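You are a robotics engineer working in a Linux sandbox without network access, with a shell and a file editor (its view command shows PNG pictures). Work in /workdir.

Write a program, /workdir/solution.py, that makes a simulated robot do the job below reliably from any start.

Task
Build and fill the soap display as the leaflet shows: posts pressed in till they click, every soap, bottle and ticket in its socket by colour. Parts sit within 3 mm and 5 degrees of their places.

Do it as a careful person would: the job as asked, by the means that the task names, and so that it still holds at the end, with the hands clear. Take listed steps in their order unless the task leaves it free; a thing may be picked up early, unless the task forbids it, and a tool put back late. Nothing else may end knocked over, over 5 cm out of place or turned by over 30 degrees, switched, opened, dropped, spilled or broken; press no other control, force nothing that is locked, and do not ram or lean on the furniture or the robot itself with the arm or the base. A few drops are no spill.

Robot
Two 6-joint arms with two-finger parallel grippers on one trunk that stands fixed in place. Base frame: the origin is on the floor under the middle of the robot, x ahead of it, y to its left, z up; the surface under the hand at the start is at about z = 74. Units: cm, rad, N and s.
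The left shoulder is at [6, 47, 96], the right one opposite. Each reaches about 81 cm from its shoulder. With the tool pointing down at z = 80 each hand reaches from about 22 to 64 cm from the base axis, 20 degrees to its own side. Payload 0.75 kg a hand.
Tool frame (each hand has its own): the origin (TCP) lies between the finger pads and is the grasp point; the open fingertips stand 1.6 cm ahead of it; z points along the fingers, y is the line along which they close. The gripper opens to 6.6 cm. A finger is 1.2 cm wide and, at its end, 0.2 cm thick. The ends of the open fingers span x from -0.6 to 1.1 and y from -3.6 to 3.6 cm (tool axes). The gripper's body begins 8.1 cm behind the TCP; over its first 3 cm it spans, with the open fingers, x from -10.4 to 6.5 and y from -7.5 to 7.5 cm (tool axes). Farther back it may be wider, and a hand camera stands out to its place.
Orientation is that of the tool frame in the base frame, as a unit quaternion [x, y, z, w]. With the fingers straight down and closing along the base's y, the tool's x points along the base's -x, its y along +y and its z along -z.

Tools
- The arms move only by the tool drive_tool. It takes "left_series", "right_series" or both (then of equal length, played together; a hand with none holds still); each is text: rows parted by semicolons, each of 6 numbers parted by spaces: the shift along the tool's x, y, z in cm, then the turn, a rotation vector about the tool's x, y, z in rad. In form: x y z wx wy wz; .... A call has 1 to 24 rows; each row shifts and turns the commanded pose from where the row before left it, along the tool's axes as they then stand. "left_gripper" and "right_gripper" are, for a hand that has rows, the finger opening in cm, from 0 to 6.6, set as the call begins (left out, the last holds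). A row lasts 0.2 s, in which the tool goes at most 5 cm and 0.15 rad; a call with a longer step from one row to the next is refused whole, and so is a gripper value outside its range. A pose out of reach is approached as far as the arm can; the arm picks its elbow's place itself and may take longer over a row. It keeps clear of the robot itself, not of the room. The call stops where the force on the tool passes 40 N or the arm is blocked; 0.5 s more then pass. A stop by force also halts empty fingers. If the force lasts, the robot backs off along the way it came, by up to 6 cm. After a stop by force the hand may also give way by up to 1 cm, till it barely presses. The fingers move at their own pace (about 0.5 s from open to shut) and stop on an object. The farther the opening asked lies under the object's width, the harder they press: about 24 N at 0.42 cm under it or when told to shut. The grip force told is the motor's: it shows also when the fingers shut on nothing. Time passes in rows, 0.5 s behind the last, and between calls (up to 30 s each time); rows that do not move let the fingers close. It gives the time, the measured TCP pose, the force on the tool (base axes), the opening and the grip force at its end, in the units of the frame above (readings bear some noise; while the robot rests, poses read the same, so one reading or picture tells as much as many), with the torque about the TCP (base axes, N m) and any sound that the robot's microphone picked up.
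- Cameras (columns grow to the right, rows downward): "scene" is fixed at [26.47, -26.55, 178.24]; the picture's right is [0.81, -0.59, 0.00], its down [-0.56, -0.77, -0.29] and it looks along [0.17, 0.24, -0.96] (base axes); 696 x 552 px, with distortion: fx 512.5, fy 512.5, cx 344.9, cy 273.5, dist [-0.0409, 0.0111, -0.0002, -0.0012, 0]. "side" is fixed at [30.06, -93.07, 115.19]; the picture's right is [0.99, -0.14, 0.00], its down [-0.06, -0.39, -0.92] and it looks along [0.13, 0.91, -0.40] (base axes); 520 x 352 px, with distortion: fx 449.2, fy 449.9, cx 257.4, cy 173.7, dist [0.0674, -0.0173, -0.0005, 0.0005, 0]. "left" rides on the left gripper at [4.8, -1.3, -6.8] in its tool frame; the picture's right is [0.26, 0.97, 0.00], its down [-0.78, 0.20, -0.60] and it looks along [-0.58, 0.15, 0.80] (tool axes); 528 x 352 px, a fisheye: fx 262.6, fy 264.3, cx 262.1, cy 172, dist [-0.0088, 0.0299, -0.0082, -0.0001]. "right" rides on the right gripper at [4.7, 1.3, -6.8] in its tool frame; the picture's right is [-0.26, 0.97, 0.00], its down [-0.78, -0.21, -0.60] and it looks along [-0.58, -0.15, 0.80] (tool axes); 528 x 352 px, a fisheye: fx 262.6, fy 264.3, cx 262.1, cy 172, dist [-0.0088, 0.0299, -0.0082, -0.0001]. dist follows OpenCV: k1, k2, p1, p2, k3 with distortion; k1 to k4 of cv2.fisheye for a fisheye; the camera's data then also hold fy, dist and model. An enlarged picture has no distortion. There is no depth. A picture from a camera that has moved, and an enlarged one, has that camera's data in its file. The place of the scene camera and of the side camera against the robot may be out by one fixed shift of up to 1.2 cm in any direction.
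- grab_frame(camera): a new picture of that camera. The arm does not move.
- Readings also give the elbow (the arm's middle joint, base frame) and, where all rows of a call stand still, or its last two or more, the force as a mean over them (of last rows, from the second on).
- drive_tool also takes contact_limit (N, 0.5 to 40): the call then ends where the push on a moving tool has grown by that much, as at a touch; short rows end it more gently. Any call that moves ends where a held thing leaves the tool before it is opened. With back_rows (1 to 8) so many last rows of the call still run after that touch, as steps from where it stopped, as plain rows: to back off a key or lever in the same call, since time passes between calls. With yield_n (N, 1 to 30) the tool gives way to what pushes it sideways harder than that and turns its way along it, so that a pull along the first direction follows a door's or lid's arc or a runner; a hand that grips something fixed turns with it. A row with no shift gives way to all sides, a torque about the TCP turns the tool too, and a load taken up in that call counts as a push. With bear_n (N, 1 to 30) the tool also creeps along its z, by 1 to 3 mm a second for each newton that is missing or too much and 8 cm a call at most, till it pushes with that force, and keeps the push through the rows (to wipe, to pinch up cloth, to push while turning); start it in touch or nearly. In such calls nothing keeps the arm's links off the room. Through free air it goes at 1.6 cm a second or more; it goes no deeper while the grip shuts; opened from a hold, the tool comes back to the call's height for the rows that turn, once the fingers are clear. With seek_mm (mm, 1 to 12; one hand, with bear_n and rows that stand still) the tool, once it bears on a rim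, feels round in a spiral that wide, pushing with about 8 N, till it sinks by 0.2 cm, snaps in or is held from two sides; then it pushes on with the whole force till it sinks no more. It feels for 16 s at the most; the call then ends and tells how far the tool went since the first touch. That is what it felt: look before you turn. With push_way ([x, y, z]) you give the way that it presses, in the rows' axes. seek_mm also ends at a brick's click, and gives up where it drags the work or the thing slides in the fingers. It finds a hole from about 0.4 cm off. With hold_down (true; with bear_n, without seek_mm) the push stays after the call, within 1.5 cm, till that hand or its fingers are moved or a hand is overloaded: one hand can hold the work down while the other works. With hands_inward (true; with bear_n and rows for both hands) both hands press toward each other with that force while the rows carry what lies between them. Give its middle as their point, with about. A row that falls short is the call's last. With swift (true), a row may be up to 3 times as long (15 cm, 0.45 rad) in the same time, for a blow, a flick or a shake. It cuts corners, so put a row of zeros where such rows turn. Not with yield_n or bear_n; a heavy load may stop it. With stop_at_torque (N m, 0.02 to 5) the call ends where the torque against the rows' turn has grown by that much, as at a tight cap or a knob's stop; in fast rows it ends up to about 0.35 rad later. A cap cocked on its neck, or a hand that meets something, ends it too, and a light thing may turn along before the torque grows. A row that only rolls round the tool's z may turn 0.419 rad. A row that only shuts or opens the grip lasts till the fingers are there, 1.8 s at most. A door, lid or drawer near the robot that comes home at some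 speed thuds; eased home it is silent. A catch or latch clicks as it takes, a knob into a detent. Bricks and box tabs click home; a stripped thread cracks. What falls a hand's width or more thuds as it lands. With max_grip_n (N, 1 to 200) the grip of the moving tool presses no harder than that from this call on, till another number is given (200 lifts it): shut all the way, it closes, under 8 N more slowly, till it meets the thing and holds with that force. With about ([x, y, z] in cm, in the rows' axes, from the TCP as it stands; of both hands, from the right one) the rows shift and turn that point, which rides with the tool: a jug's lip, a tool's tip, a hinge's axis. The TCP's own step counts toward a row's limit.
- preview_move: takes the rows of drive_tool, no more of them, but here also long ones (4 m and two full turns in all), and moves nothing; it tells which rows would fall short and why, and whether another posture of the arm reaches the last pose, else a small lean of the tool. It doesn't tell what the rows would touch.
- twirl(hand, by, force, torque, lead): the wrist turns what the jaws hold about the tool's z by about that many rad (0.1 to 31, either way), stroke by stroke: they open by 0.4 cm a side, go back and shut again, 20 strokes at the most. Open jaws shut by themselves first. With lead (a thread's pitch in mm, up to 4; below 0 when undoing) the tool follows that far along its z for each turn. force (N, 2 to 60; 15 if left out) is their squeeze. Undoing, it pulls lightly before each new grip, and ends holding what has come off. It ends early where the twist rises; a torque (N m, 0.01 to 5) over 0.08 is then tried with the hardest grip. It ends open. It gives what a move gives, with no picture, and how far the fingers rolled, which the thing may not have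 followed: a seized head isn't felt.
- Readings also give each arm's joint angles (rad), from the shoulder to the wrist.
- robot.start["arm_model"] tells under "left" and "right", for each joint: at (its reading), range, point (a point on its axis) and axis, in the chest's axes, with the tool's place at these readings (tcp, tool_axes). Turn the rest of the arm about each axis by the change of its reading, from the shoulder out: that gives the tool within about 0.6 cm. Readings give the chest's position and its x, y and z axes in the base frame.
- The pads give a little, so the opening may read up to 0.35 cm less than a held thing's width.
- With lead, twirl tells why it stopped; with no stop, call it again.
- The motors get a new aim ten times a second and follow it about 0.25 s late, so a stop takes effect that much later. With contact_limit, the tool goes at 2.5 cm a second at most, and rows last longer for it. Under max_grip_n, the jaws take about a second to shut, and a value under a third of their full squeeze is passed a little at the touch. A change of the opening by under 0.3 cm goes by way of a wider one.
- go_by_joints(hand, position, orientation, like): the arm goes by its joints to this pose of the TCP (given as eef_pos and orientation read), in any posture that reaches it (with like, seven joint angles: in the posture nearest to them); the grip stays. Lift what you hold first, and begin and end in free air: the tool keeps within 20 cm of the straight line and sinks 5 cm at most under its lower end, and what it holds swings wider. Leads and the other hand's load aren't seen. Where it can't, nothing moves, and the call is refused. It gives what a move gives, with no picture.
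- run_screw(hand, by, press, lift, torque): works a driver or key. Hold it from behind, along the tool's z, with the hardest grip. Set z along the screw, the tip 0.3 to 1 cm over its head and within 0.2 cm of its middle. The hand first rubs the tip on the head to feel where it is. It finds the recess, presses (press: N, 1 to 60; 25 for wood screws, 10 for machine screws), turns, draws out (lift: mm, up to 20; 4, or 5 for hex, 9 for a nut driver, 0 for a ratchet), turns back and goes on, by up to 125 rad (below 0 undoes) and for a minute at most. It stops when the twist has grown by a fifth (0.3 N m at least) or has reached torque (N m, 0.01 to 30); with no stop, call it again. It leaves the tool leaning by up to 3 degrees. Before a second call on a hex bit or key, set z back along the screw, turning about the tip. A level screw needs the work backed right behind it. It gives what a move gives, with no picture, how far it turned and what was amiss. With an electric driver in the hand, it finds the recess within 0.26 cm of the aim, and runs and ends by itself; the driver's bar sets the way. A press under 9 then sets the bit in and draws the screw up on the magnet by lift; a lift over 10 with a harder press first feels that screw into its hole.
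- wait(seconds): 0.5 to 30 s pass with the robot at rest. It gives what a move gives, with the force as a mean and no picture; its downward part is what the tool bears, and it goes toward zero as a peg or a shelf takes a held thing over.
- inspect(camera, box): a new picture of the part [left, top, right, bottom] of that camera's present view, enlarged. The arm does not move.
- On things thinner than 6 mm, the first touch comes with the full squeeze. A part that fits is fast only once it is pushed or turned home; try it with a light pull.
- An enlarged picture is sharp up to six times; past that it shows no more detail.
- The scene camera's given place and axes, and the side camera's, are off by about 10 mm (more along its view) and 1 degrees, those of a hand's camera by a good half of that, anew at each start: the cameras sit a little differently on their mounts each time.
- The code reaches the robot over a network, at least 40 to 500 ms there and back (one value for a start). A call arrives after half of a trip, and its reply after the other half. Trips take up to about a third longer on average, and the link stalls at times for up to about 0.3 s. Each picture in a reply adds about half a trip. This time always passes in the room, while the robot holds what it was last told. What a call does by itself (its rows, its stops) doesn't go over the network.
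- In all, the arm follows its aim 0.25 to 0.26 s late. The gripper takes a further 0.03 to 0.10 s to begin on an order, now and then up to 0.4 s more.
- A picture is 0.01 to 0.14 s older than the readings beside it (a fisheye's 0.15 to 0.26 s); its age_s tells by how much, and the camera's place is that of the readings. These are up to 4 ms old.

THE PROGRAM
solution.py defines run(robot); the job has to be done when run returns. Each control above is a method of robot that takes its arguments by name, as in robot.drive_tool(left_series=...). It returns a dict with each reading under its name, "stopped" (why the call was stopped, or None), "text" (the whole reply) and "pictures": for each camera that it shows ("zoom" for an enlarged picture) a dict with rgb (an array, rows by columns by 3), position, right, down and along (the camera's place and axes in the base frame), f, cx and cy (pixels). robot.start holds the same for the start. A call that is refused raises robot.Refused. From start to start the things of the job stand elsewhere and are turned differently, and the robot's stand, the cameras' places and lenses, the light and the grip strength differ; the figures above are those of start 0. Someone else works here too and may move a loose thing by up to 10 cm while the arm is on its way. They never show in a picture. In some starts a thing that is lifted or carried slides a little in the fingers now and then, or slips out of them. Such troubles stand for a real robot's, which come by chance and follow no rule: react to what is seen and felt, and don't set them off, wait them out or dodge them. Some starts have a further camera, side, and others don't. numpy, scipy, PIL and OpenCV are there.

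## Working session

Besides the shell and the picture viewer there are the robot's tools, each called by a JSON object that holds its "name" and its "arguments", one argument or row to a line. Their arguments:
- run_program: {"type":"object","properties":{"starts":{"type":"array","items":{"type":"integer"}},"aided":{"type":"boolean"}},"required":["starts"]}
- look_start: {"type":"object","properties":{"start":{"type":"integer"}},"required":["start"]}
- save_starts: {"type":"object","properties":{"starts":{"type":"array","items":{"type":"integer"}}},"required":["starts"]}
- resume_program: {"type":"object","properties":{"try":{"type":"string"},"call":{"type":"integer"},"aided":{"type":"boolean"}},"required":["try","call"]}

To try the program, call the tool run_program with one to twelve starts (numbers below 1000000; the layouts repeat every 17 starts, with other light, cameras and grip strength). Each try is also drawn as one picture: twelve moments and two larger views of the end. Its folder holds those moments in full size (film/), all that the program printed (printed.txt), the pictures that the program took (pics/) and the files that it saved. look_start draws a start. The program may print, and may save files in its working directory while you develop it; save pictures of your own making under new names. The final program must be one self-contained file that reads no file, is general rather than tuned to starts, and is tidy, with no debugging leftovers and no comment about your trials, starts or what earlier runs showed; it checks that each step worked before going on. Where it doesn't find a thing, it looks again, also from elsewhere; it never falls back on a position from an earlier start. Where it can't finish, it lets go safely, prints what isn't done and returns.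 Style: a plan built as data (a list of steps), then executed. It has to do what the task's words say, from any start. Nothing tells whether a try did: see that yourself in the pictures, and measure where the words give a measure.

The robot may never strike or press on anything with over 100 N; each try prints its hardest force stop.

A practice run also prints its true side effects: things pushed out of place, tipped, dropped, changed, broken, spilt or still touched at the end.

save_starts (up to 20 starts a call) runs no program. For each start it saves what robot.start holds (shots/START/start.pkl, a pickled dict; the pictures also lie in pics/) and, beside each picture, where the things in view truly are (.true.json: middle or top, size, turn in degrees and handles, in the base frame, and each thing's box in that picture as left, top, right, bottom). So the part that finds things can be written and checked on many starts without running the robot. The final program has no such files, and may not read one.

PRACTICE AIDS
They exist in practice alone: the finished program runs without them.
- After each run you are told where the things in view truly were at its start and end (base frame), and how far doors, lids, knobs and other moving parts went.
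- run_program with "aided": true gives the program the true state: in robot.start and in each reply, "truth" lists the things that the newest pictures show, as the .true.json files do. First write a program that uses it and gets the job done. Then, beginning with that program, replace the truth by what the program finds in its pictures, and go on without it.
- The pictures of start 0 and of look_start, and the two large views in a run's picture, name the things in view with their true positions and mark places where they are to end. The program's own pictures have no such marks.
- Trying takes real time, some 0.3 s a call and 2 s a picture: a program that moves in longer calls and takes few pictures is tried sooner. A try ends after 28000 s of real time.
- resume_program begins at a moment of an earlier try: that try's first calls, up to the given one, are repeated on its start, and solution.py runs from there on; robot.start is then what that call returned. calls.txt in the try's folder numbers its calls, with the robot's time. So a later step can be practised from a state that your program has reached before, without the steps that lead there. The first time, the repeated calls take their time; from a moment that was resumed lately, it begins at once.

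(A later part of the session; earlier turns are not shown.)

```bash
cd /workdir && cat src/f_*.py src/g_*.py
```

```text
# ---------------------------------------------------------------- one arm

class Trouble(Exception):
    """A step did not go as it should."""


def line(A, B, pace):
    """Poses from A (left out) to B, `pace` cm apart at most."""
    step = gap(A, B)
    count = max(1, math.ceil(max(norm(step[:3]) / pace, norm(step[3:]) / min(0.1, 0.06 * pace))))
    return [nudged(A, step * (i + 1) / count) for i in range(count)]


class Arm:
    """Moves one arm by true tool poses, allowing for its calibration, its sag and its joints' friction."""

    SAG = np.array([0, 2.4, 1.9, 16, 8, 35]) / 1000  # rad for each N m of weight
    GIVE = np.array([5, 3.6, 2.6, 15, 9, 35]) / 1000  # rad for each N m that a joint exerts
    STICK = np.array([3.5, 0, 4.5, 2.5, 2.5, 3.5]) / 1000  # rad by which a moving joint trails
    STICK_BY_LOAD = np.array([0, 1.4, 0, 0, 0, 0]) / 1000
    PARKED = np.array([-0.9, 0, 1.5, 0, 1.5, 0])

    def __init__(self, robot, side):
        self.robot, self.side = robot, side
        start = robot.start
        chest = pose(start["chest position"], np.transpose(start["chest axes"]))
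        self.chain = self.nominal = Chain(start["arm_model"][side], chest)
        self.sounds = ""
        self.read(start)
        self.aim = self.nominal.forward(self.q)
        self.lens = View(start["pictures"][side])
        self.mount = self.nominal_mount = inv(self.aim) @ self.lens.T
        self.held = self.in_hand = self.held_width = None

    def __repr__(self):
        return f"{self.side} arm"

    def read(self, reply):
        """Take in a reply; the joint angles are sharpened by the finer reading of the tool's pose."""
        values = {key[len(self.side) + 1:]: value for key, value in reply.items() if key.startswith(self.side)}
        T = pose(values["eef_pos"], Rotation.from_quat(values["orientation"]).as_matrix())
        q = np.array(values["joint angles"], float)[JOINTS]
        weights = np.repeat([0.07, 0.7], 3)
        J = self.nominal.jacobian(q) * weights[:, None]
        self.q = q + np.linalg.solve(J.T @ J + np.eye(6), J.T @ (weights * gap(self.nominal.forward(q), T)))
        self.opening, self.force = values["gripper_width"], np.array(values["ft_force"], float)
        self.sounds += reply.get("heard") or ""

    def heard(self, reply):
        """Take in the reply to a move, and object if the move was cut short or the load is gone."""
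        self.read(reply)
        thing = self.held
        if reply.get("stopped"):
            self.aim = self.nominal.forward(self.q)
        if thing:
            thing.T = self.tool() @ self.in_hand
            if self.opening < 0.6 * self.held_width:
                self.held = None
                raise Trouble(f"the {thing} has slipped out of the fingers")
        if reply.get("stopped"):
            raise Trouble(f"the {self} was stopped ({reply['stopped']})")

    def tool(self):
        return self.chain.forward(self.q)

    def boxes(self, q=None):
        upper, fore, tool = self.chain.frames(self.q if q is None else q)
        parts = [(upper, UPPER_ARM_BOX), (fore, FOREARM_BOX)] + [(tool, b) for b in hand_boxes(self.opening)]
        return [(frame @ T, half) for frame, (T, half) in parts]

    def camera(self, q, errors):
        return self.nominal.with_errors(errors).forward(q) @ self.nominal_mount @ nudged(np.eye(4), errors[12:])

    def calibrate(self, postures, cameras):
        """Find the errors of joints, mounting and camera from the camera poses seen in some postures."""
        def misfit(errors):
            return np.r_[(gap(self.camera(postures, errors), cameras) / SIGHTING).ravel(), errors / ARM_ERRORS]
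        errors = least_squares(misfit, np.zeros(18), x_scale=ARM_ERRORS, loss="soft_l1").x
        errors = least_squares(misfit, errors, x_scale=ARM_ERRORS, loss="cauchy", f_scale=4).x
        self.chain, self.mount = self.nominal.with_errors(errors), self.nominal_mount @ nudged(np.eye(4), errors[12:])

    def view(self, points=None):
        """A picture by the hand's camera, enlarged round some points if these are given."""
        if points is None:
            picture = self.robot.grab_frame(camera=self.side)["pictures"][self.side]
        else:
            self.lens.T = self.tool() @ self.mount
            picture = self.robot.inspect(camera=self.side, box=self.lens.frame_round(points, self.lens.size.min()))["pictures"]["zoom"]
        view = View(picture, self.lens.grey)
        self.q = self.q + np.linalg.lstsq(self.nominal.jacobian(self.q), gap(
            self.nominal.forward(self.q), view.T @ inv(self.nominal_mount)), rcond=1e-3)[0]
        view.T = self.tool() @ self.mount
        view.hidden_by = [(self.tool() @ T, half) for T, half in finger_boxes(self.opening)]
        return view

    def lead(self, q, way):
        """The command under which the joints, moving along `way`, come to rest at q."""
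        weight = self.nominal.weight(q)
        return q - self.SAG * weight + (self.STICK + self.STICK_BY_LOAD * np.abs(weight)) * np.tanh(way / 0.002)

    def swing(self, q):
        """Go straight through joint space."""
        command = self.lead(q, q - self.q)
        aim = self.nominal.forward(command)
        try:
            self.heard(self.robot.go_by_joints(
                hand=self.side, position=aim[:3, 3].tolist(), like=np.insert(command, 2, 0).tolist(),
                orientation=Rotation.from_matrix(aim[:3, :3]).as_quat().tolist()))
            self.aim = aim
        except self.robot.Refused:
            log("refused swing", self.q, q)
            steps = np.linspace(self.lead(self.q, q - self.q), command, 2 + int(np.abs(q - self.q).max() / 0.07))
            self.drive(self.nominal.forward(steps[1:]))

    def drive(self, aims, opening=None, **options):
        """Send commanded poses as rows."""
        if opening is not None:
            options[f"{self.side}_gripper"] = float(np.clip(opening, 0, 6.6))
        rows = []
        for aim in aims:
            for part in line(self.aim, aim, 4.8):
                rows.append(" ".join(f"{v:.6f}" for v in gap(np.eye(4), inv(self.aim) @ part)))
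                self.aim = part
        for first in range(0, len(rows), 24):
            self.heard(self.robot.drive_tool(**{f"{self.side}_series": ";".join(rows[first:first + 24])}, **options))

    def glide(self, poses, rest=True, push=0, **options):
        """Pass through tool poses, one each row, pressing down with `push` N; at rest the command eases off."""
        q, commands = self.q, []
        for T in poses:
            q, before = self.chain.nearest(T, q), q
            commands.append(self.lead(q, q - before) - push / 100 * self.GIVE * self.chain.jacobian(q)[2])
        if rest:
            commands += [commands[-1], self.lead(q, 0)]
        self.drive(self.nominal.forward(np.array(commands)), **options)

    def move(self, T, pace=2.0, **options):
        self.glide(line(self.tool(), T, pace), **options)

    def settle(self, T, within, tries=3):
        for _ in range(tries):
            if norm(gap(self.tool(), T)[:3]) < within:
                return
            self.move(T)

    def grip(self, opening, **options):
        self.drive([self.aim] * 2, opening, **options)


ARM_ERRORS = np.array([0.02] * 3 + [0.07] * 3 + [1.8] * 3 + [0.02] * 3 + [0.8] * 3 + [0.012] * 3)
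SIGHTING = np.repeat([0.06, 0.002], 3)


# ---------------------------------------------------------------- choosing grips and paths

PAD = np.array([0, 0, 1.1])  # where the fingers touch, in the tool's frame
Grip = namedtuple("Grip", "T width cost")  # the tool's pose in the part's frame
Stance = namedtuple("Stance", "cost hold q")  # hold: the grip's T, turned by one of the part's symmetries

# for each kind: the axis along which the fingers close, the width there, the places to touch (x, y and z values, the
# best first), how far the hand may lean (degrees), and a cost
HOLDS = {
    "base": [(EY, 3.92, (COLUMNS[::2], [-6.24], [-0.3]), 50, 0), (EX, 1.22, ([-13.9, 13.9], [SOAP_ROW], [-0.3]), 20, 0)],
    "support": [(EY, 5.2, ([-0.45, 0.45], [0], [3.0, 3.8, 4.6]), 130, 0), (EY, 3.2, ([-0.45, 0.45], [0], [6.4]), 110, 3),
                (EZ, 5.5, ([-0.45, 0.45], [-2.5, 2.5], [2.75]), 180, 3)],
    "shelf": [(EY, 5.2, ([0], [0], [0.9, 1.2]), 80, 0), (EY, 5.2, ([-2.5, 2.5], [0], [0.9, 1.2]), 80, 2)],
    "post": [(EX, 1.6, ([0], [-0.3, 0.3], [10.5, 12, 14]), 130, 0), (EY, 1.4, ([-0.3, 0.3], [0], [10.5, 12, 14]), 130, 0)],
    "header": [(EY, 0.6, ([0], [0], [4.8, 5.7]), 90, 0), (EY, 0.6, ([-2.5, 2.5], [0], [4.8, 5.7]), 90, 2)],
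    "bottle": [(EX, 3.2, ([0], [0], [4.4, 5.4]), 110, 0)],
    "soap": [(EX, 4.0, ([0], [-0.45, 0, 0.45], [4.4, 5.0, 5.5]), 110, 0), (EY, 2.6, ([0], [0], [4.4, 5.2]), 110, 0)],
    "ticket": [(EX, 3.3, ([0], [0], [2.2, 2.6]), 110, 0), (EY, 0.5, ([0], [0], [2.2, 2.6]), 110, 0),
               (EX, 3.3, ([0], [-0.45, 0.45], [2.2]), 130, 4)],
}
LIFT, BACK_OFF = 4.0, 5.0
SPREAD_TO_TAKE, SPREAD_TO_LEAVE = 1.5, 0.6


def grips_for(kind):
    grips, own = [], stacked(Thing(kind, None, np.eye(4)).boxes())
    for axis, width, places, lean, cost in HOLDS[kind]:
        for *point, sign, angle in itertools.product(*places, (1, -1), np.radians(np.arange(-lean, lean + 1, 10))):
            y, z = sign * axis, rot(axis * angle) @ (EX if axis[2] else -EZ)
            R = np.c_[np.cross(y, z), y, z]
            grips.append(Grip(pose(point - R @ PAD, R), width, cost + 2 * (point[2] - places[2][0]) / own[1][0, 2]))
    grips = Grip(*map(np.array, zip(*grips)))
    palm, halves = stacked(PALM_BOXES + [CAMERA_BOX])
    return pick_row(grips, clearance(grips.T[:, None] @ palm, halves, own) > 0.4)


def pick_row(table, index):
    return type(table)(*(column[index] for column in table))


GRIPS = {kind: grips_for(kind) for kind in HOLDS}


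def symmetries(kind):
    return pose(R=about_z(np.arange(0, 6.2, {"bottle": math.pi / 9, "base": 2 * math.pi}.get(kind, math.pi))))


def backed_off(T, by=BACK_OFF):
    return T @ pose(-by * EZ)


def effort(chain, T):
    """The strain of working at tool poses, with room to lift and to back off, and the better posture for each."""
    q = chain.postures(T)
    cost = chain.strain(q)
    for other in (shifted(T, LIFT * EZ), backed_off(T)):
        beside = chain.postures(other)
        cost = cost + 0.3 * chain.strain(beside) + np.where(np.abs(beside - q).max(-1) < 0.9, 0, np.inf)
    better = cost.argmin(-1)[..., None]
    return np.take_along_axis(cost, better, -1)[..., 0], np.take_along_axis(q, better[..., None], -2)[..., 0, :]


def crowding(T, openings, obstacles):
    """The cost of the hand's nearness to obstacles at tool poses and on its ways in and out."""
    cost = np.zeros(len(T))
    for opening in np.unique(openings):
        fingers, palm = finger_boxes(min(opening, 6.6)), PALM_BOXES + [CAMERA_BOX]
        for (local, halves), least, ample in ((stacked(palm), 0.3, 2.0), (stacked(fingers), 0.1, 0.7)):
            room = np.where((openings == opening) & np.isfinite(cost), ample, 0)
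            for at in (T, backed_off(T), shifted(T, LIFT * EZ), backed_off(T, 2)):
                open_ = room > least
                if open_.any():
                    room[open_] = np.minimum(room[open_], clearance(at[open_, None] @ local, halves, obstacles, ample))
            cost += np.where(openings == opening, np.where(room > least, 2 * excess(room, ample, least), np.inf), 0)
    return cost


def stances(arm, kind, T, grips, spread_, obstacles):
    """For each grip, the best way in which an arm can hold a part that lies at T."""
    holds = symmetries(kind)[:, None] @ grips.T
    cost, q = effort(arm.chain, T @ holds)
    ok = np.isfinite(cost) & ((T @ holds)[..., 2, 2] < 0.2)
    cost[~ok] = np.inf
    cost[ok] += crowding(T @ holds[ok], np.broadcast_to(grips.width + spread_, ok.shape)[ok], obstacles)
    ok = np.isfinite(cost)
    if ok.any():
        room = clearance(arm.chain.frames(q[ok])[1][:, None] @ FOREARM_BOX[0], FOREARM_BOX[1], obstacles)
        cost[ok] += np.where(room > 1.0, excess(room, 3.0, 1.5), np.inf)
    best, each = cost.argmin(0), np.arange(cost.shape[1])
    return Stance(cost[best, each], holds[best, each], q[best, each])


class Router:
    """Finds joint-space ways for an arm, and what it holds, round obstacles."""

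    SWEEP = np.array([70, 70, 50, 25, 25, 14])  # cm that the arm's parts move for a rad of each joint

    def __init__(self, arm, obstacles, margin):
        self.chain, self.obstacles, self.margin = arm.chain, obstacles, margin
        load = arm.held.boxes(arm.in_hand) if arm.held else []
        self.local, halves = stacked(finger_hulls(arm.opening) + PALM_BOXES + [CAMERA_BOX] + load)
        self.halves = np.vstack([UPPER_ARM_BOX[1], FOREARM_BOX[1], halves])

    def room(self, q):
        upper, fore, tool = (frame[:, None] for frame in self.chain.frames(q))
        poses = np.concatenate([upper @ UPPER_ARM_BOX[0], fore @ FOREARM_BOX[0], tool @ self.local], 1)
        return clearance(poses, self.halves, self.obstacles, self.margin + 0.1)

    def clear(self, a, b):
        q = np.linspace(a, b, 3 + int(norm((b - a) * self.SWEEP) / 1.5))
        tcp = self.chain.forward(q)[:, :3, 3]
        if np.linalg.norm(tcp - np.linspace(tcp[0], tcp[-1], len(q)), axis=1).max() > 16 or \
                tcp[:, 2].min() < min(tcp[0, 2], tcp[-1, 2]) - 3.5:
            return False
        needed = np.full(len(q), self.margin)
        for end, room in self.ends:
            needed = np.minimum(needed, room - 0.2 + 0.1 * np.linalg.norm((q - end) * self.SWEEP, axis=1))
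        return all(np.all(self.room(q[first::3]) >= needed[first::3]) for first in range(3))

    def stops(self, start, goal, count, random):
        """Postures to pass through: above and behind both ends, and between them."""
        ends = np.array([start, goal])[random.integers(2, size=count)]
        T = self.chain.forward(ends)
        T = shifted(T, random.uniform(0, 20, (count, 1)) * EZ - random.uniform(0, 12, (count, 1)) * T[:, :3, 2]
                    + random.uniform(0, 0.25, (count, 1)) * (self.chain.root[:3, 3] - T[:, :3, 3]) * [1, 1, 0])
        near = np.array([self.chain.nearest(*pair) for pair in zip(T, ends)])
        between = near + random.uniform(0, 1, (count, 1)) * (near[::-1] - near) + random.normal(size=(count, 6)) * 8 / self.SWEEP
        q = np.vstack([near, between])
        q = q[(self.chain.room(q) > 0.08) & (np.abs(q[:, 4]) > 0.15)]
        return q[self.room(q) > self.margin] if len(q) else q

    def route(self, start, goal):
        """The postures of a short way: the shortest path through random stops, its legs checked only when used."""
        self.ends = list(zip((start, goal), self.room(np.array([start, goal]))))
        if self.clear(start, goal):
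            return [goal]
        for count in (30, 120):
            nodes = np.vstack([start, goal, self.stops(start, goal, count, np.random.default_rng(count))])
            lengths = np.linalg.norm((nodes[:, None] - nodes) * self.SWEEP, axis=2) + 20
            checked = set()
            for _ in range(12 * count):
                distance, before = dijkstra(lengths, indices=0, return_predecessors=True)
                if np.isinf(distance[1]):
                    break
                path = [1]
                while path[0]:
                    path.insert(0, before[path[0]])
                for leg in zip(path, path[1:]):
                    if leg not in checked and not self.clear(*nodes[list(leg)]):
                        lengths[leg] = lengths[leg[::-1]] = np.inf
                        break
                    checked.add(leg)
                else:
                    return list(nodes[path[1:]])
        return None
```

```bash
cd /workdir && cat src/h_*.py src/i_*.py
```

```text
# ---------------------------------------------------------------- what is known of the bench

COLOURS = ["pink", "yellow", "green", "blue", "purple"]  # the leaflet's order, from the left
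IN_HOLDER = TABLE + 0.4

# what to look for, large things first: kind, paint, and how it is laid out
INVENTORY = ([("leaflet", "white", rot(-0.53 * EX), TABLE + 1), ("base", "wood", UPRIGHT, TABLE),
              ("shelf", "wood", UPRIGHT, TABLE), ("header", "teal", UPRIGHT, IN_HOLDER)]
             + [("support", "wood", ON_SIDE, TABLE)] * 2
             + [("soap", colour, UPRIGHT, TABLE) for colour in COLOURS]
             + [("bottle", colour, UPRIGHT, TABLE) for colour in ("orange", "orange", "white", "white")]
             + [("post", "white", ON_FACE, TABLE)] * 2 + [("rack", "dark", UPRIGHT, TABLE)]
             + [("ticket", colour, UPRIGHT, IN_HOLDER) for colour in COLOURS])


def on_its_level(thing, shift, turn):
    """The covariance of a thing that may lie somewhat shifted and turned, but neither higher nor tilted."""
    return spread([shift, shift, 0.02], [0.002, 0.002, turn], pose(thing.middle()), thing.T[:3, 3])


class SceneCamera:
    def __init__(self, robot):
        self.robot = robot
        self.whole = View(robot.start["pictures"]["scene"])

    def picture(self, frame=None):
        if frame is None:
            view = View(self.robot.grab_frame(camera="scene")["pictures"]["scene"], self.whole.grey)
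        else:
            view = View(self.robot.inspect(camera="scene", box=frame)["pictures"]["zoom"], self.whole.grey)
        view.T = self.whole.T
        return view

    def close_up(self, points):
        """An enlarged picture round some points, or None where they are out of view."""
        if self.whole.shows(self.whole.project(points)).mean() < 0.5:
            return None
        return self.picture(self.whole.frame_round(points, self.whole.size))

    def overview(self):
        """The whole view, sharpened where the arms can reach."""
        tiles = [(x, y, TABLE) + CORNERS * (12, 16, 0) for x in (34, 58) for y in (-32, 0, 32)]
        return Overview([view for view in [self.picture(), *map(self.close_up, tiles)] if view])


class Bench:
    def __init__(self, robot):
        self.scene = SceneCamera(robot)
        self.things, self.clutter, self.seated = [], [], {}

    def all(self, kind):
        return [thing for thing in self.things if thing.kind == kind]

    def lookalikes(self, thing):
        return [other for other in self.things
                if other is not thing and (other.kind == "leaflet" or set(other.paints) & set(thing.paints))]

    def survey(self):
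        """Find everything, and the scene camera's true height and tilt."""
        top = self.scene.overview()
        self.things = []
        for kind, paint, R, level in INVENTORY:
            thing = Thing(kind, paint)
            where = top.seen & ~top.covered(self.lookalikes(thing))
            if kind == "ticket":
                where &= top.covered(self.all("rack"), 2.5)
            found = top.match(thing, [(R, level)], where & ((top.x < 82) | (kind == "leaflet")))
            if not found or found[0][0] < 0.15:
                raise Trouble(f"the {thing} is not to be seen")
            thing.T = found[0][1]
            self.things.append(thing)
            if kind == "base":
                self.base = thing
                self.level_camera(top)
        header, = self.all("header")
        free = {thing: on_its_level(thing, 0.5, 0.08) for thing in self.things}
        free.update({top: spread([0.01, 0.01, 1], [0.02, 0.02, 1e-4]), self.things[0]: spread(1.5, 0.1)})
        Fit([top], self.things, free, self.things, reaches=(9, 5, 3))
        self.things.append(Thing("stand", "dark", shifted(header.T, (TABLE - IN_HOLDER) * EZ)))
        straight_down = pose(self.scene.whole.T[:3, 3], np.c_[-EY, -EX, -EZ])
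        self.scene.whole.T, self.scene.whole.grey = top.T @ inv(straight_down) @ self.scene.whole.T, top.grey
        self.top = top
        corners = np.vstack([thing.corners() for thing in self.things[1:]])
        self.near_edge, self.left_edge = corners[:, 0].min(), corners[:, 1].max()
        self.clutter = top.clutter(top.seen & ~top.covered(self.things, 1.5) & (top.x > self.near_edge)
                                   & (top.x < 78) & (top.y < self.left_edge))
        for thing in self.all("support"):
            if thing.T[1, 2] > 0:  # its ends look alike; the one on the right counts as its top
                thing.T = turned(thing.T, math.pi * EZ, thing.middle())
        for thing in self.all("post"):
            self.tell_ends(thing, self.scene.close_up(thing.corners()), on_its_level(thing, 0.4, 0.04))

    def tell_ends(self, thing, view, covariance):
        """Fit a thing as it was found and turned end for end, and keep the better fit."""
        fits = []
        for thing.T in (thing.T, turned(thing.T, math.pi * EZ, (thing.corners().max(0) + thing.corners().min(0)) / 2)):
            search(thing, covariance, contours([view], [thing], self.things))
            fits.append((Fit([view], [thing], {thing: covariance}, self.things).support(thing)[0], thing.T))
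        thing.T = max(fits, key=lambda fit: fit[0])[1]
        log("ends", thing, [round(float(f[0]), 2) for f in fits], thing.T[:3, 2])

    def level_camera(self, top):
        """Take the camera's height from the size in which it shows the base."""
        self.tell_ends(self.base, top, spread([0.6, 0.6, 2], [0.01, 0.01, 0.05]))
        rise = (TABLE + 2.2 - self.base.T[2, 3]) * EZ
        top.T, self.base.T = shifted(top.T, rise), pose(self.base.T[:3, 3] + rise, about_z(heading(self.base.T[:3, 0])))

    def display(self):
        return [self.base, *self.seated]

    def loose(self):
        return [thing for thing in self.things if thing.kind in HOLDS and thing not in self.display()]

    def standing(self, but=()):
        return self.clutter + [b for thing in self.things if thing not in but for b in thing.boxes()]

    def obstacles(self, but=()):
        table = box((15, 120), (-150, 70), (TABLE - 20, TABLE - 0.15))
        trunk = box((-15, 13), (-30, 30), (TABLE - 20, TABLE + 22))
        return [table, trunk] + self.standing(but)

    def overhang(self, thing, poses):
        """How far a thing at these poses would stand out of the part of the table on which the kit was laid."""
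        corners = poses[..., :3, :3] @ thing.corners(np.eye(4)).T + poses[..., :3, 3:]
        return np.maximum(self.near_edge - corners[..., 0, :].min(-1), corners[..., 1, :].max(-1) - self.left_edge)

    @contextlib.contextmanager
    def imagined(self):
        """Whatever is changed within is put back afterwards."""
        poses, seated = [thing.T for thing in self.things], dict(self.seated)
        try:
            yield
        finally:
            self.seated = seated
            for thing, T in zip(self.things, poses):
                thing.T = T

    def follow_base(self):
        for thing, T in self.seated.items():
            thing.T = self.base.T @ T


# ---------------------------------------------------------------- the leaflet's steps, and how to bring them within reach

# seat: the part's place in the base's frame; into: the kind of part that has its socket; depth: that socket's
Step = namedtuple("Step", "kind paint seat into depth")

PLAN = ([Step("support", "wood", (x, y, 0), "base", 1.1) for x, y in SUPPORT_SLOTS]
        + [Step("shelf", "wood", (0, 2.6, 5.5), "support", 1.1)]
        + [Step("post", "white", (x, y, 0), "base", 1.2) for x, y in POST_HOLES]
        + [Step("header", "teal", (0, 6.6, 19.3), "post", 2.2)]
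        + [Step("bottle", paint, (x, 2.6, 6.1), "shelf", 1.2) for x, paint in zip(BOTTLE_WELLS, ("orange", "white", "white", "orange"))]
        + [Step("soap", paint, (x, SOAP_ROW, -1.2), "base", 1.2) for x, paint in zip(COLUMNS, COLOURS)]
        + [Step("ticket", paint, (x, TICKET_ROW, -1.2), "base", 1.2) for x, paint in zip(COLUMNS, COLOURS)])

# the base is slid to one place for each of these; the header would creep along its forks if it were slid later
STAGES = [("support", "shelf"), ("post", "header", "bottle", "soap", "ticket")]

Transfer = namedtuple("Transfer", "cost arm thing goal width take put step", defaults=[None])
Demand = namedtuple("Demand", "arm holds costs")  # tool poses in some frame, any one of which would do
Stroke = namedtuple("Stroke", "arm grip q path blockers")  # the poses through which the base slides; things in its way
Shift = namedtuple("Shift", "estimate spent strokes end")
STROKE_COST, ASIDE_COST, RELAY_COST, UNDONE_COST = 4.0, 5.0, 8.0, 50.0
MOVABLE = ("soap", "bottle", "support", "post", "shelf")  # these may be put aside, in this order
RELAY_COSTS = {"shelf": 20.0, "header": np.inf, "ticket": 14.0}  # these lack room, or hardly stand


def demand(arm, holds, costs):
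    """Of the holds with a finite cost, the cheapest for each orientation of the hand."""
    holds, costs = holds.reshape(-1, 4, 4), np.broadcast_to(costs, holds.shape[:-2]).ravel()
    order = np.argsort(costs)[:np.isfinite(costs).sum()]
    order = order[np.unique(np.rint(50 * holds[order, :3, :2]).astype(int).reshape(-1, 6), axis=0, return_index=True)[1]]
    return Demand(arm, holds[order], costs[order])


def least_cost(demands, frames):
    """For each frame, the cost of the easiest way to meet one of the demands there."""
    best = np.full(len(frames), np.inf)
    for arm, holds, costs in demands:
        wrists = (frames[:, :3] @ backed_off(holds, arm.chain.hand)[:, :, 3].T) - arm.chain.root[:3, 3:]
        span = np.linalg.norm(wrists, axis=1) / (arm.chain.upper + arm.chain.fore)
        likely = np.argsort(costs + excess(span, 0.8, 0.93) + 100 * (span > 0.98), axis=1)[:, :6]
        frame, rank = np.nonzero(np.take_along_axis(span, likely, 1) < 0.98)
        hold = likely[frame, rank]
        np.minimum.at(best, frame, costs[hold] + effort(arm.chain, frames[frame] @ holds[hold])[0])
    return best


def arcs(points, angles, lengths):
    """How the base slides, in its own frame, when it is pulled at these points in these directions."""
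    turns = np.outer(points[:, 0] * np.sin(angles) - points[:, 1] * np.cos(angles), lengths) / 13.0 ** 2
    chords = about_z(angles[:, None] + turns / 2)[..., 0] * (lengths * np.sinc(turns / 2 / math.pi))[..., None]
    return pose(chords, about_z(turns))


class Planner:
    def __init__(self, arms, bench):
        self.arms, self.bench, self.random = arms, bench, np.random.default_rng(0)
        self.grips = dict(GRIPS)

    def shun(self, kind, hold):
        """Make the grips that resemble one which has failed dearer."""
        grips = self.grips[kind]
        alike = ((symmetries(kind)[:, None] @ grips.T)[..., :3, 2] @ hold[:3, 2]).max(0) > 0.97
        self.grips[kind] = grips._replace(cost=grips.cost + alike)

    def parts_for(self, step):
        return [thing for thing in self.bench.loose() if (thing.kind, thing.paint) == (step.kind, step.paint)]

    def stances(self, thing, T, spread_, gone=(), extra=()):
        obstacles = stacked([*self.bench.obstacles(but=[thing, *gone]), *extra])
        return [stances(arm, thing.kind, T, GRIPS[thing.kind], spread_, obstacles) for arm in self.arms]

    def transfer(self, thing, goal, takes=None, puts=None):
        """The easiest way to carry a thing to a goal in one grip; its cost is infinite where there is none."""
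        grips, ways = self.grips[thing.kind], []
        takes, puts = takes or self.stances(thing, thing.T, SPREAD_TO_TAKE), puts or self.stances(thing, goal, SPREAD_TO_LEAVE)
        for arm, take, put in zip(self.arms, takes, puts):
            cost = grips.cost + take.cost + put.cost
            best = cost.argmin()
            ways.append(Transfer(cost[best], arm, thing, goal, grips.width[best], pick_row(take, best), pick_row(put, best)))
        return min(ways, key=lambda way: way.cost)

    def spots(self, thing, keep_out, count=9000):
        """Free places for a thing, and a cost for each that grows with its neighbours' nearness."""
        bench, random = self.bench, self.random
        rests = [thing.T[:3, :3]] if thing.kind in ("support", "post", "shelf") else [UPRIGHT, thing.T[:3, :3]]
        rests = np.array([thing.resting(squared_up(R), np.zeros(2)) for R in rests])[random.integers(len(rests), size=count)]
        places, turns = random.uniform((20, -40, 0), (62, 45, 0), (count, 3)), random.uniform(0, 2 * math.pi, count)
        places[::3], turns[::3] = random.normal(thing.middle() * (1, 1, 0), (8, 5, 0), (count // 3, 3)), random.normal(0, 0.2, count // 3)
        if thing.kind == "support":  # the shelf, which lies between the arms, serves as a table too
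            places[:300] = apply(bench.all("shelf")[0].T, random.uniform((-8, 0, 1.8), (8, 0, 1.8), (300, 3))) - TABLE * EZ
        poses = pose(places, about_z(turns)) @ rests
        local, halves = stacked(thing.boxes(np.eye(4)))
        room = clearance(poses[:, None] @ local, halves, stacked(bench.standing(but=[thing]) + list(keep_out)), 6.0)
        room[(places[:, 2] > 1) & (room > -0.3)] = 4.0
        free = (room > 1.2) & (bench.overhang(thing, poses) < 0.5)
        return poses[free], excess(room[free], 6.0, 2.5)

    def detour(self, thing, puts=None, keep_out=(), to_come=()):
        """The easiest transfer to a free spot, from which a second one reaches the stances `puts`, if given."""
        grips, (spots, cost) = self.grips[thing.kind], self.spots(thing, keep_out)
        takes = self.stances(thing, thing.T, SPREAD_TO_TAKE)
        holds = symmetries(thing.kind)[:, None] @ grips.T
        hope = cost + sum(least_cost([demand(arm, holds, grips.cost + end.cost) for arm, end in zip(self.arms, ends)], spots)
                          for ends in (takes, puts or takes))
        ways = []
        for i in np.argsort(hope)[:min(40, np.isfinite(hope).sum())]:
            there = self.stances(thing, spots[i], SPREAD_TO_TAKE, extra=to_come)
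            first = self.transfer(thing, spots[i], takes, there)
            total = cost[i] + first.cost + self.transfer(thing, None, there, puts or takes).cost
            if np.isfinite(total):
                ways.append(first._replace(cost=total))
                if len(ways) == 4:
                    break
        return min(ways, key=lambda way: way.cost, default=Transfer(np.inf, None, thing, thing.T, 0, None, None))

    def next_move(self, step):
        """The transfer to make next for a step: its part to its seat or to a handier spot, or a neighbour out of the way."""
        goal, parts = self.bench.base.T @ pose(step.seat), self.parts_for(step)
        puts = self.stances(parts[0], goal, SPREAD_TO_LEAVE)
        ways = [self.transfer(part, goal, puts=puts)._replace(step=step) for part in parts]
        if min(way.cost for way in ways) > RELAY_COST:
            ways += [way._replace(cost=way.cost + 4) for way in (self.detour(part, puts) for part in parts)]
        if np.isinf(min(way.cost for way in ways)) and np.isinf(self.grip_cost(parts[0])):
            near = [other for other in self.neighbours(parts[0], 10.0) if other not in parts and other.kind != "header"]
            if np.isfinite(self.grip_cost(parts[0], near)):
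                for other in near:
                    way = self.detour(other, keep_out=[(T, half + 10) for T, half in parts[0].boxes()])
                    ways.append(way._replace(cost=way.cost + min(self.grip_cost(parts[0], [other]), 20)))
        return min(ways, key=lambda way: way.cost)

    def neighbours(self, thing, within):
        return [other for other in self.bench.loose()
                if other is not thing and clearance(*stacked(other.boxes()), stacked(thing.boxes()), within) < within]

    def grip_cost(self, thing, gone=()):
        return min(take.cost.min() for take in self.stances(thing, thing.T, SPREAD_TO_TAKE, gone))

    def outlook(self, steps, shift):
        """For each part that a shift would sweep or hem in: the stances at its seat, and the display by then."""
        bench = self.bench
        wanted = {thing: (None, []) for stroke in shift.strokes for thing in stroke.blockers}
        with bench.imagined():
            bench.base.T = shift.end
            for step in steps:
                bench.follow_base()
                cost, part = min(((self.grip_cost(part), part) for part in self.parts_for(step)), key=lambda pair: pair[0])
                if part in wanted or part.kind in MOVABLE and cost > RELAY_COST and self.grip_cost(part, bench.display()) < cost - 3:
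                    wanted[part] = (self.stances(part, bench.base.T @ pose(step.seat), SPREAD_TO_LEAVE),
                                    [b for thing in bench.display() for b in thing.boxes()])
                bench.seated[part] = pose(step.seat)
        return wanted

    def clear_and_slide(self, steps, shift):
        """Imagine a shift's strokes, with the parts in its way put aside as soon as they can be; None if they cannot."""
        bench, actions, wanted = self.bench, [], self.outlook(steps, shift)
        yard = [(pose(shift.end[:3, 3]), np.array([30, 19, 5]))]
        for i, stroke in enumerate([*shift.strokes, None]):
            swept = [b for later in shift.strokes[i:] for T in later.path[::-2] for b in bench.base.boxes(T)]
            for thing in sorted(wanted, key=lambda part: MOVABLE.index(part.kind)):
                (puts, to_come), keep_out = wanted[thing], swept + yard * (thing.kind in ("soap", "bottle"))
                move = self.detour(thing, puts, keep_out, to_come)
                if np.isinf(move.cost) and puts:
                    move = self.detour(thing, None, keep_out, to_come)
                if np.isfinite(move.cost):
                    actions.append(move)
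                    thing.T = move.goal
                    del wanted[thing]
                elif stroke and thing in stroke.blockers:
                    log("  stuck", thing, i)
                    return None
            if stroke:
                actions.append(stroke)
                bench.base.T = stroke.path[-1]
                bench.follow_base()
        return actions

    def rehearse(self, steps, limit):
        """Imagine some steps and give their cost; one that cannot be done counts much."""
        bench, cost = self.bench, 0
        for step in itertools.takewhile(lambda _: cost < limit, steps):
            own = 0
            for _ in range(3):
                move = self.next_move(step)
                move.thing.T, own = move.goal, own + move.cost
                if move.step or np.isinf(own):
                    break
            cost += min(own if move.step else np.inf, UNDONE_COST * (2 if step is steps[0] else 1))
            bench.seated[move.thing if move.step else self.parts_for(step)[0]] = pose(step.seat)
            bench.follow_base()
        return cost

    def arrangement(self, steps):
        """The transfers and strokes that bring the base to where some steps are easiest, their own trouble counted."""
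        best, least, tried = [], np.inf, []
        for shift in sorted(self.shifts(steps), key=lambda other: other.estimate):
            if len(tried) == 14 or 1.2 * shift.estimate + 2 > least:
                break
            if not shift.strokes or all(norm(gap(shift.end, other) / np.repeat([3.5, 0.25], 3)) > 1 for other in tried):
                tried.append(shift.end)
                with self.bench.imagined():
                    actions = self.clear_and_slide(steps, shift)
                    if actions is None:
                        continue
                    cost = shift.spent + sum(ASIDE_COST + 0.2 * move.cost for move in actions if isinstance(move, Transfer))
                    cost += self.rehearse(steps, least - cost)
                log("  rehearsed", shift.end[:2, 3], math.degrees(heading(shift.end[:3, 0])), [getattr(a, "thing", a.arm.side[0]) for a in actions], shift.estimate, cost)
                if cost < least:
                    best, least = actions, cost
        return best

    def display_boxes(self, seated):
        """The table and the seated parts, in the base's frame."""
        return [box((-60, 60), (-60, 60), (-9, -2.35))] + [b for thing, T in seated.items() for b in thing.boxes(T)]

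    def demands(self, steps):
        """For each step, the tool poses in the base's frame that would seat its part; then those that slide it on."""
        seated = dict(self.bench.seated)
        for step in steps:
            grips = self.grips[step.kind]
            takes = {thing: np.array([take.cost for take in self.stances(thing, thing.T, SPREAD_TO_TAKE, seated)])
                     for thing in self.parts_for(step) if thing not in seated}
            thing = min(takes, key=lambda part: takes[part].min())
            holds = pose(step.seat) @ symmetries(step.kind)[:, None] @ grips.T
            cost, down = np.full(holds.shape[:2], np.inf), holds[..., 2, 2] < 0.2
            cost[down] = crowding(holds[down], np.broadcast_to(grips.width + SPREAD_TO_LEAVE, down.shape)[down],
                                  stacked(self.display_boxes(seated) + self.bench.base.boxes(np.eye(4))))
            relay = RELAY_COSTS.get(step.kind, RELAY_COST) + min(takes[thing].min(), RELAY_COST)
            yield [demand(arm, holds, cost + grips.cost + np.minimum(take, relay)) for arm, take in zip(self.arms, takes[thing])]
            seated[thing] = pose(step.seat)
        if len(seated) < len(PLAN):
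            grips = self.base_grips(seated)
            yield [demand(arm, grips.T, grips.cost) for arm in self.arms]

    def base_grips(self, seated):
        grips, around = self.grips["base"], stacked(self.display_boxes(seated))
        return grips._replace(cost=grips.cost + 0.5 * crowding(grips.T, grips.width + SPREAD_TO_TAKE, around))

    def pulls(self, arm, frames, grips, around):
        """Random strokes from some poses of the base: (index of the pose, grips, postures, paths, cost at each point)."""
        origin, grips = self.random.integers(len(frames), size=12000), pick_row(grips, self.random.integers(len(grips.T), size=12000))
        cost, q = effort(arm.chain, frames[origin] @ grips.T)
        keep = np.flatnonzero(cost + grips.cost < 5)[:min(2500, 700 * len(frames))]
        origin, grips, cost, q = origin[keep], pick_row(grips, keep), cost[keep], q[keep]
        lengths = np.arange(0, 21, 1.25)
        paths = frames[origin, None] @ arcs((grips.T @ pose(PAD))[:, :3, 3], self.random.uniform(0, 2 * math.pi, len(q)), lengths)
        tools = paths @ grips.T[:, None]
        postures = arm.chain.postures(tools)
        postures = postures[np.arange(len(q)), :, np.abs(postures[:, 0] - q[:, None]).sum(-1).argmin(-1)]
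        smooth = np.abs(np.diff(postures, axis=1, prepend=postures[:, :1])).max(-1) < 0.5
        local, halves = stacked(PALM_BOXES + [CAMERA_BOX] + finger_hulls(3.0)[1:])
        smooth[:, ::2] &= clearance(tools[:, ::2, None] @ local, halves, around, 0.3) > 0.2
        strain = np.maximum.accumulate(np.where(smooth, arm.chain.strain(postures), np.inf), axis=1)
        return origin, grips, q, paths, STROKE_COST + (grips.cost + 0.3 * cost)[:, None] + 0.5 * strain + 0.04 * lengths

    def shifts(self, steps):
        """Ways to slide the base, each with an estimate of what it and some steps after it would cost."""
        bench, demands, grips = self.bench, list(self.demands(steps)), self.base_grips(self.bench.seated)
        movable = [thing for thing in bench.loose() if thing.kind in MOVABLE]
        strip = [box((0, bench.near_edge + 6), (-60, 60), (TABLE, TABLE + 1)) for thing in movable if thing.kind == "shelf"]
        around, fixed = stacked(bench.standing(bench.display())), stacked(bench.standing(bench.display() + movable) + strip)
        (slab, half), = bench.base.boxes(np.eye(4))

        def too_near(paths, obstacles):
            room = clearance(paths[:, :, None] @ slab, half + 20 * EZ, obstacles, 1.6)
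            return np.logical_or.accumulate(room < np.minimum(1.5, room[:, :1] - 0.1 + 0.12 * np.arange(room.shape[1])), axis=1)

        def total(frames, spent, limit):
            spent = spent + excess(bench.overhang(bench.base, frames), 0.5, 2.0)
            for step_demands in demands:
                hopeful = spent < limit
                spent[hopeful] += np.minimum(least_cost(step_demands, frames[hopeful]),
                                             UNDONE_COST * (2 if step_demands is demands[0] else 1))
            return spent

        frames, spent, moved, ways = bench.base.T[None], np.zeros(1), np.zeros((1, len(movable)), bool), [[]]
        found, known = [Shift(total(frames, spent, np.inf)[0], 0, [], bench.base.T)], {}
        for _ in range(6):
            reached, limit = {}, min(shift.estimate for shift in found) + 15
            for arm in self.arms:
                origin, held, q, paths, cost = self.pulls(arm, frames, grips, around)
                cost[too_near(paths, fixed) | np.logical_or.accumulate(bench.overhang(bench.base, paths) > 5, axis=1)] = np.inf
                swept = np.zeros((*cost.shape, len(movable)), bool)
                for thing in movable:
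                    room_for_it = self.neighbours(thing, 8.0) if thing.kind == "shelf" else []
                    together = [other is thing or other in room_for_it and other.kind in ("soap", "bottle") for other in movable]
                    swept[..., together] |= too_near(paths, stacked(thing.boxes()))[..., None]
                swept &= ~moved[origin, None]
                cost += spent[origin, None] + ASIDE_COST * swept.sum(-1)
                cells = np.rint(np.dstack([paths[..., :2, 3] / 2, np.arctan2(paths[..., 1, 0], paths[..., 0, 0]) / 0.14])).tolist()
                for i, j in np.argwhere(cost < limit - len(steps)).tolist():
                    cell = tuple(cells[i][j])
                    if j > 1 and cost[i, j] < known.get(cell, np.inf):
                        stroke = Stroke(arm, pick_row(held, i), q[i], paths[i, :j + 1], list(itertools.compress(movable, swept[i, j])))
                        known[cell] = cost[i, j]
                        reached[cell] = paths[i, j], cost[i, j], moved[origin[i]] | swept[i, j], ways[origin[i]] + [stroke]
            if not reached:
                break
            *columns, ways = zip(*reached.values())
            frames, spent, moved = map(np.array, columns)
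            found += [Shift(estimate, spent[i] - ASIDE_COST * moved[i].sum(), ways[i], frames[i])
                      for i, estimate in enumerate(total(frames, spent, limit)) if estimate < limit]
        return found
```

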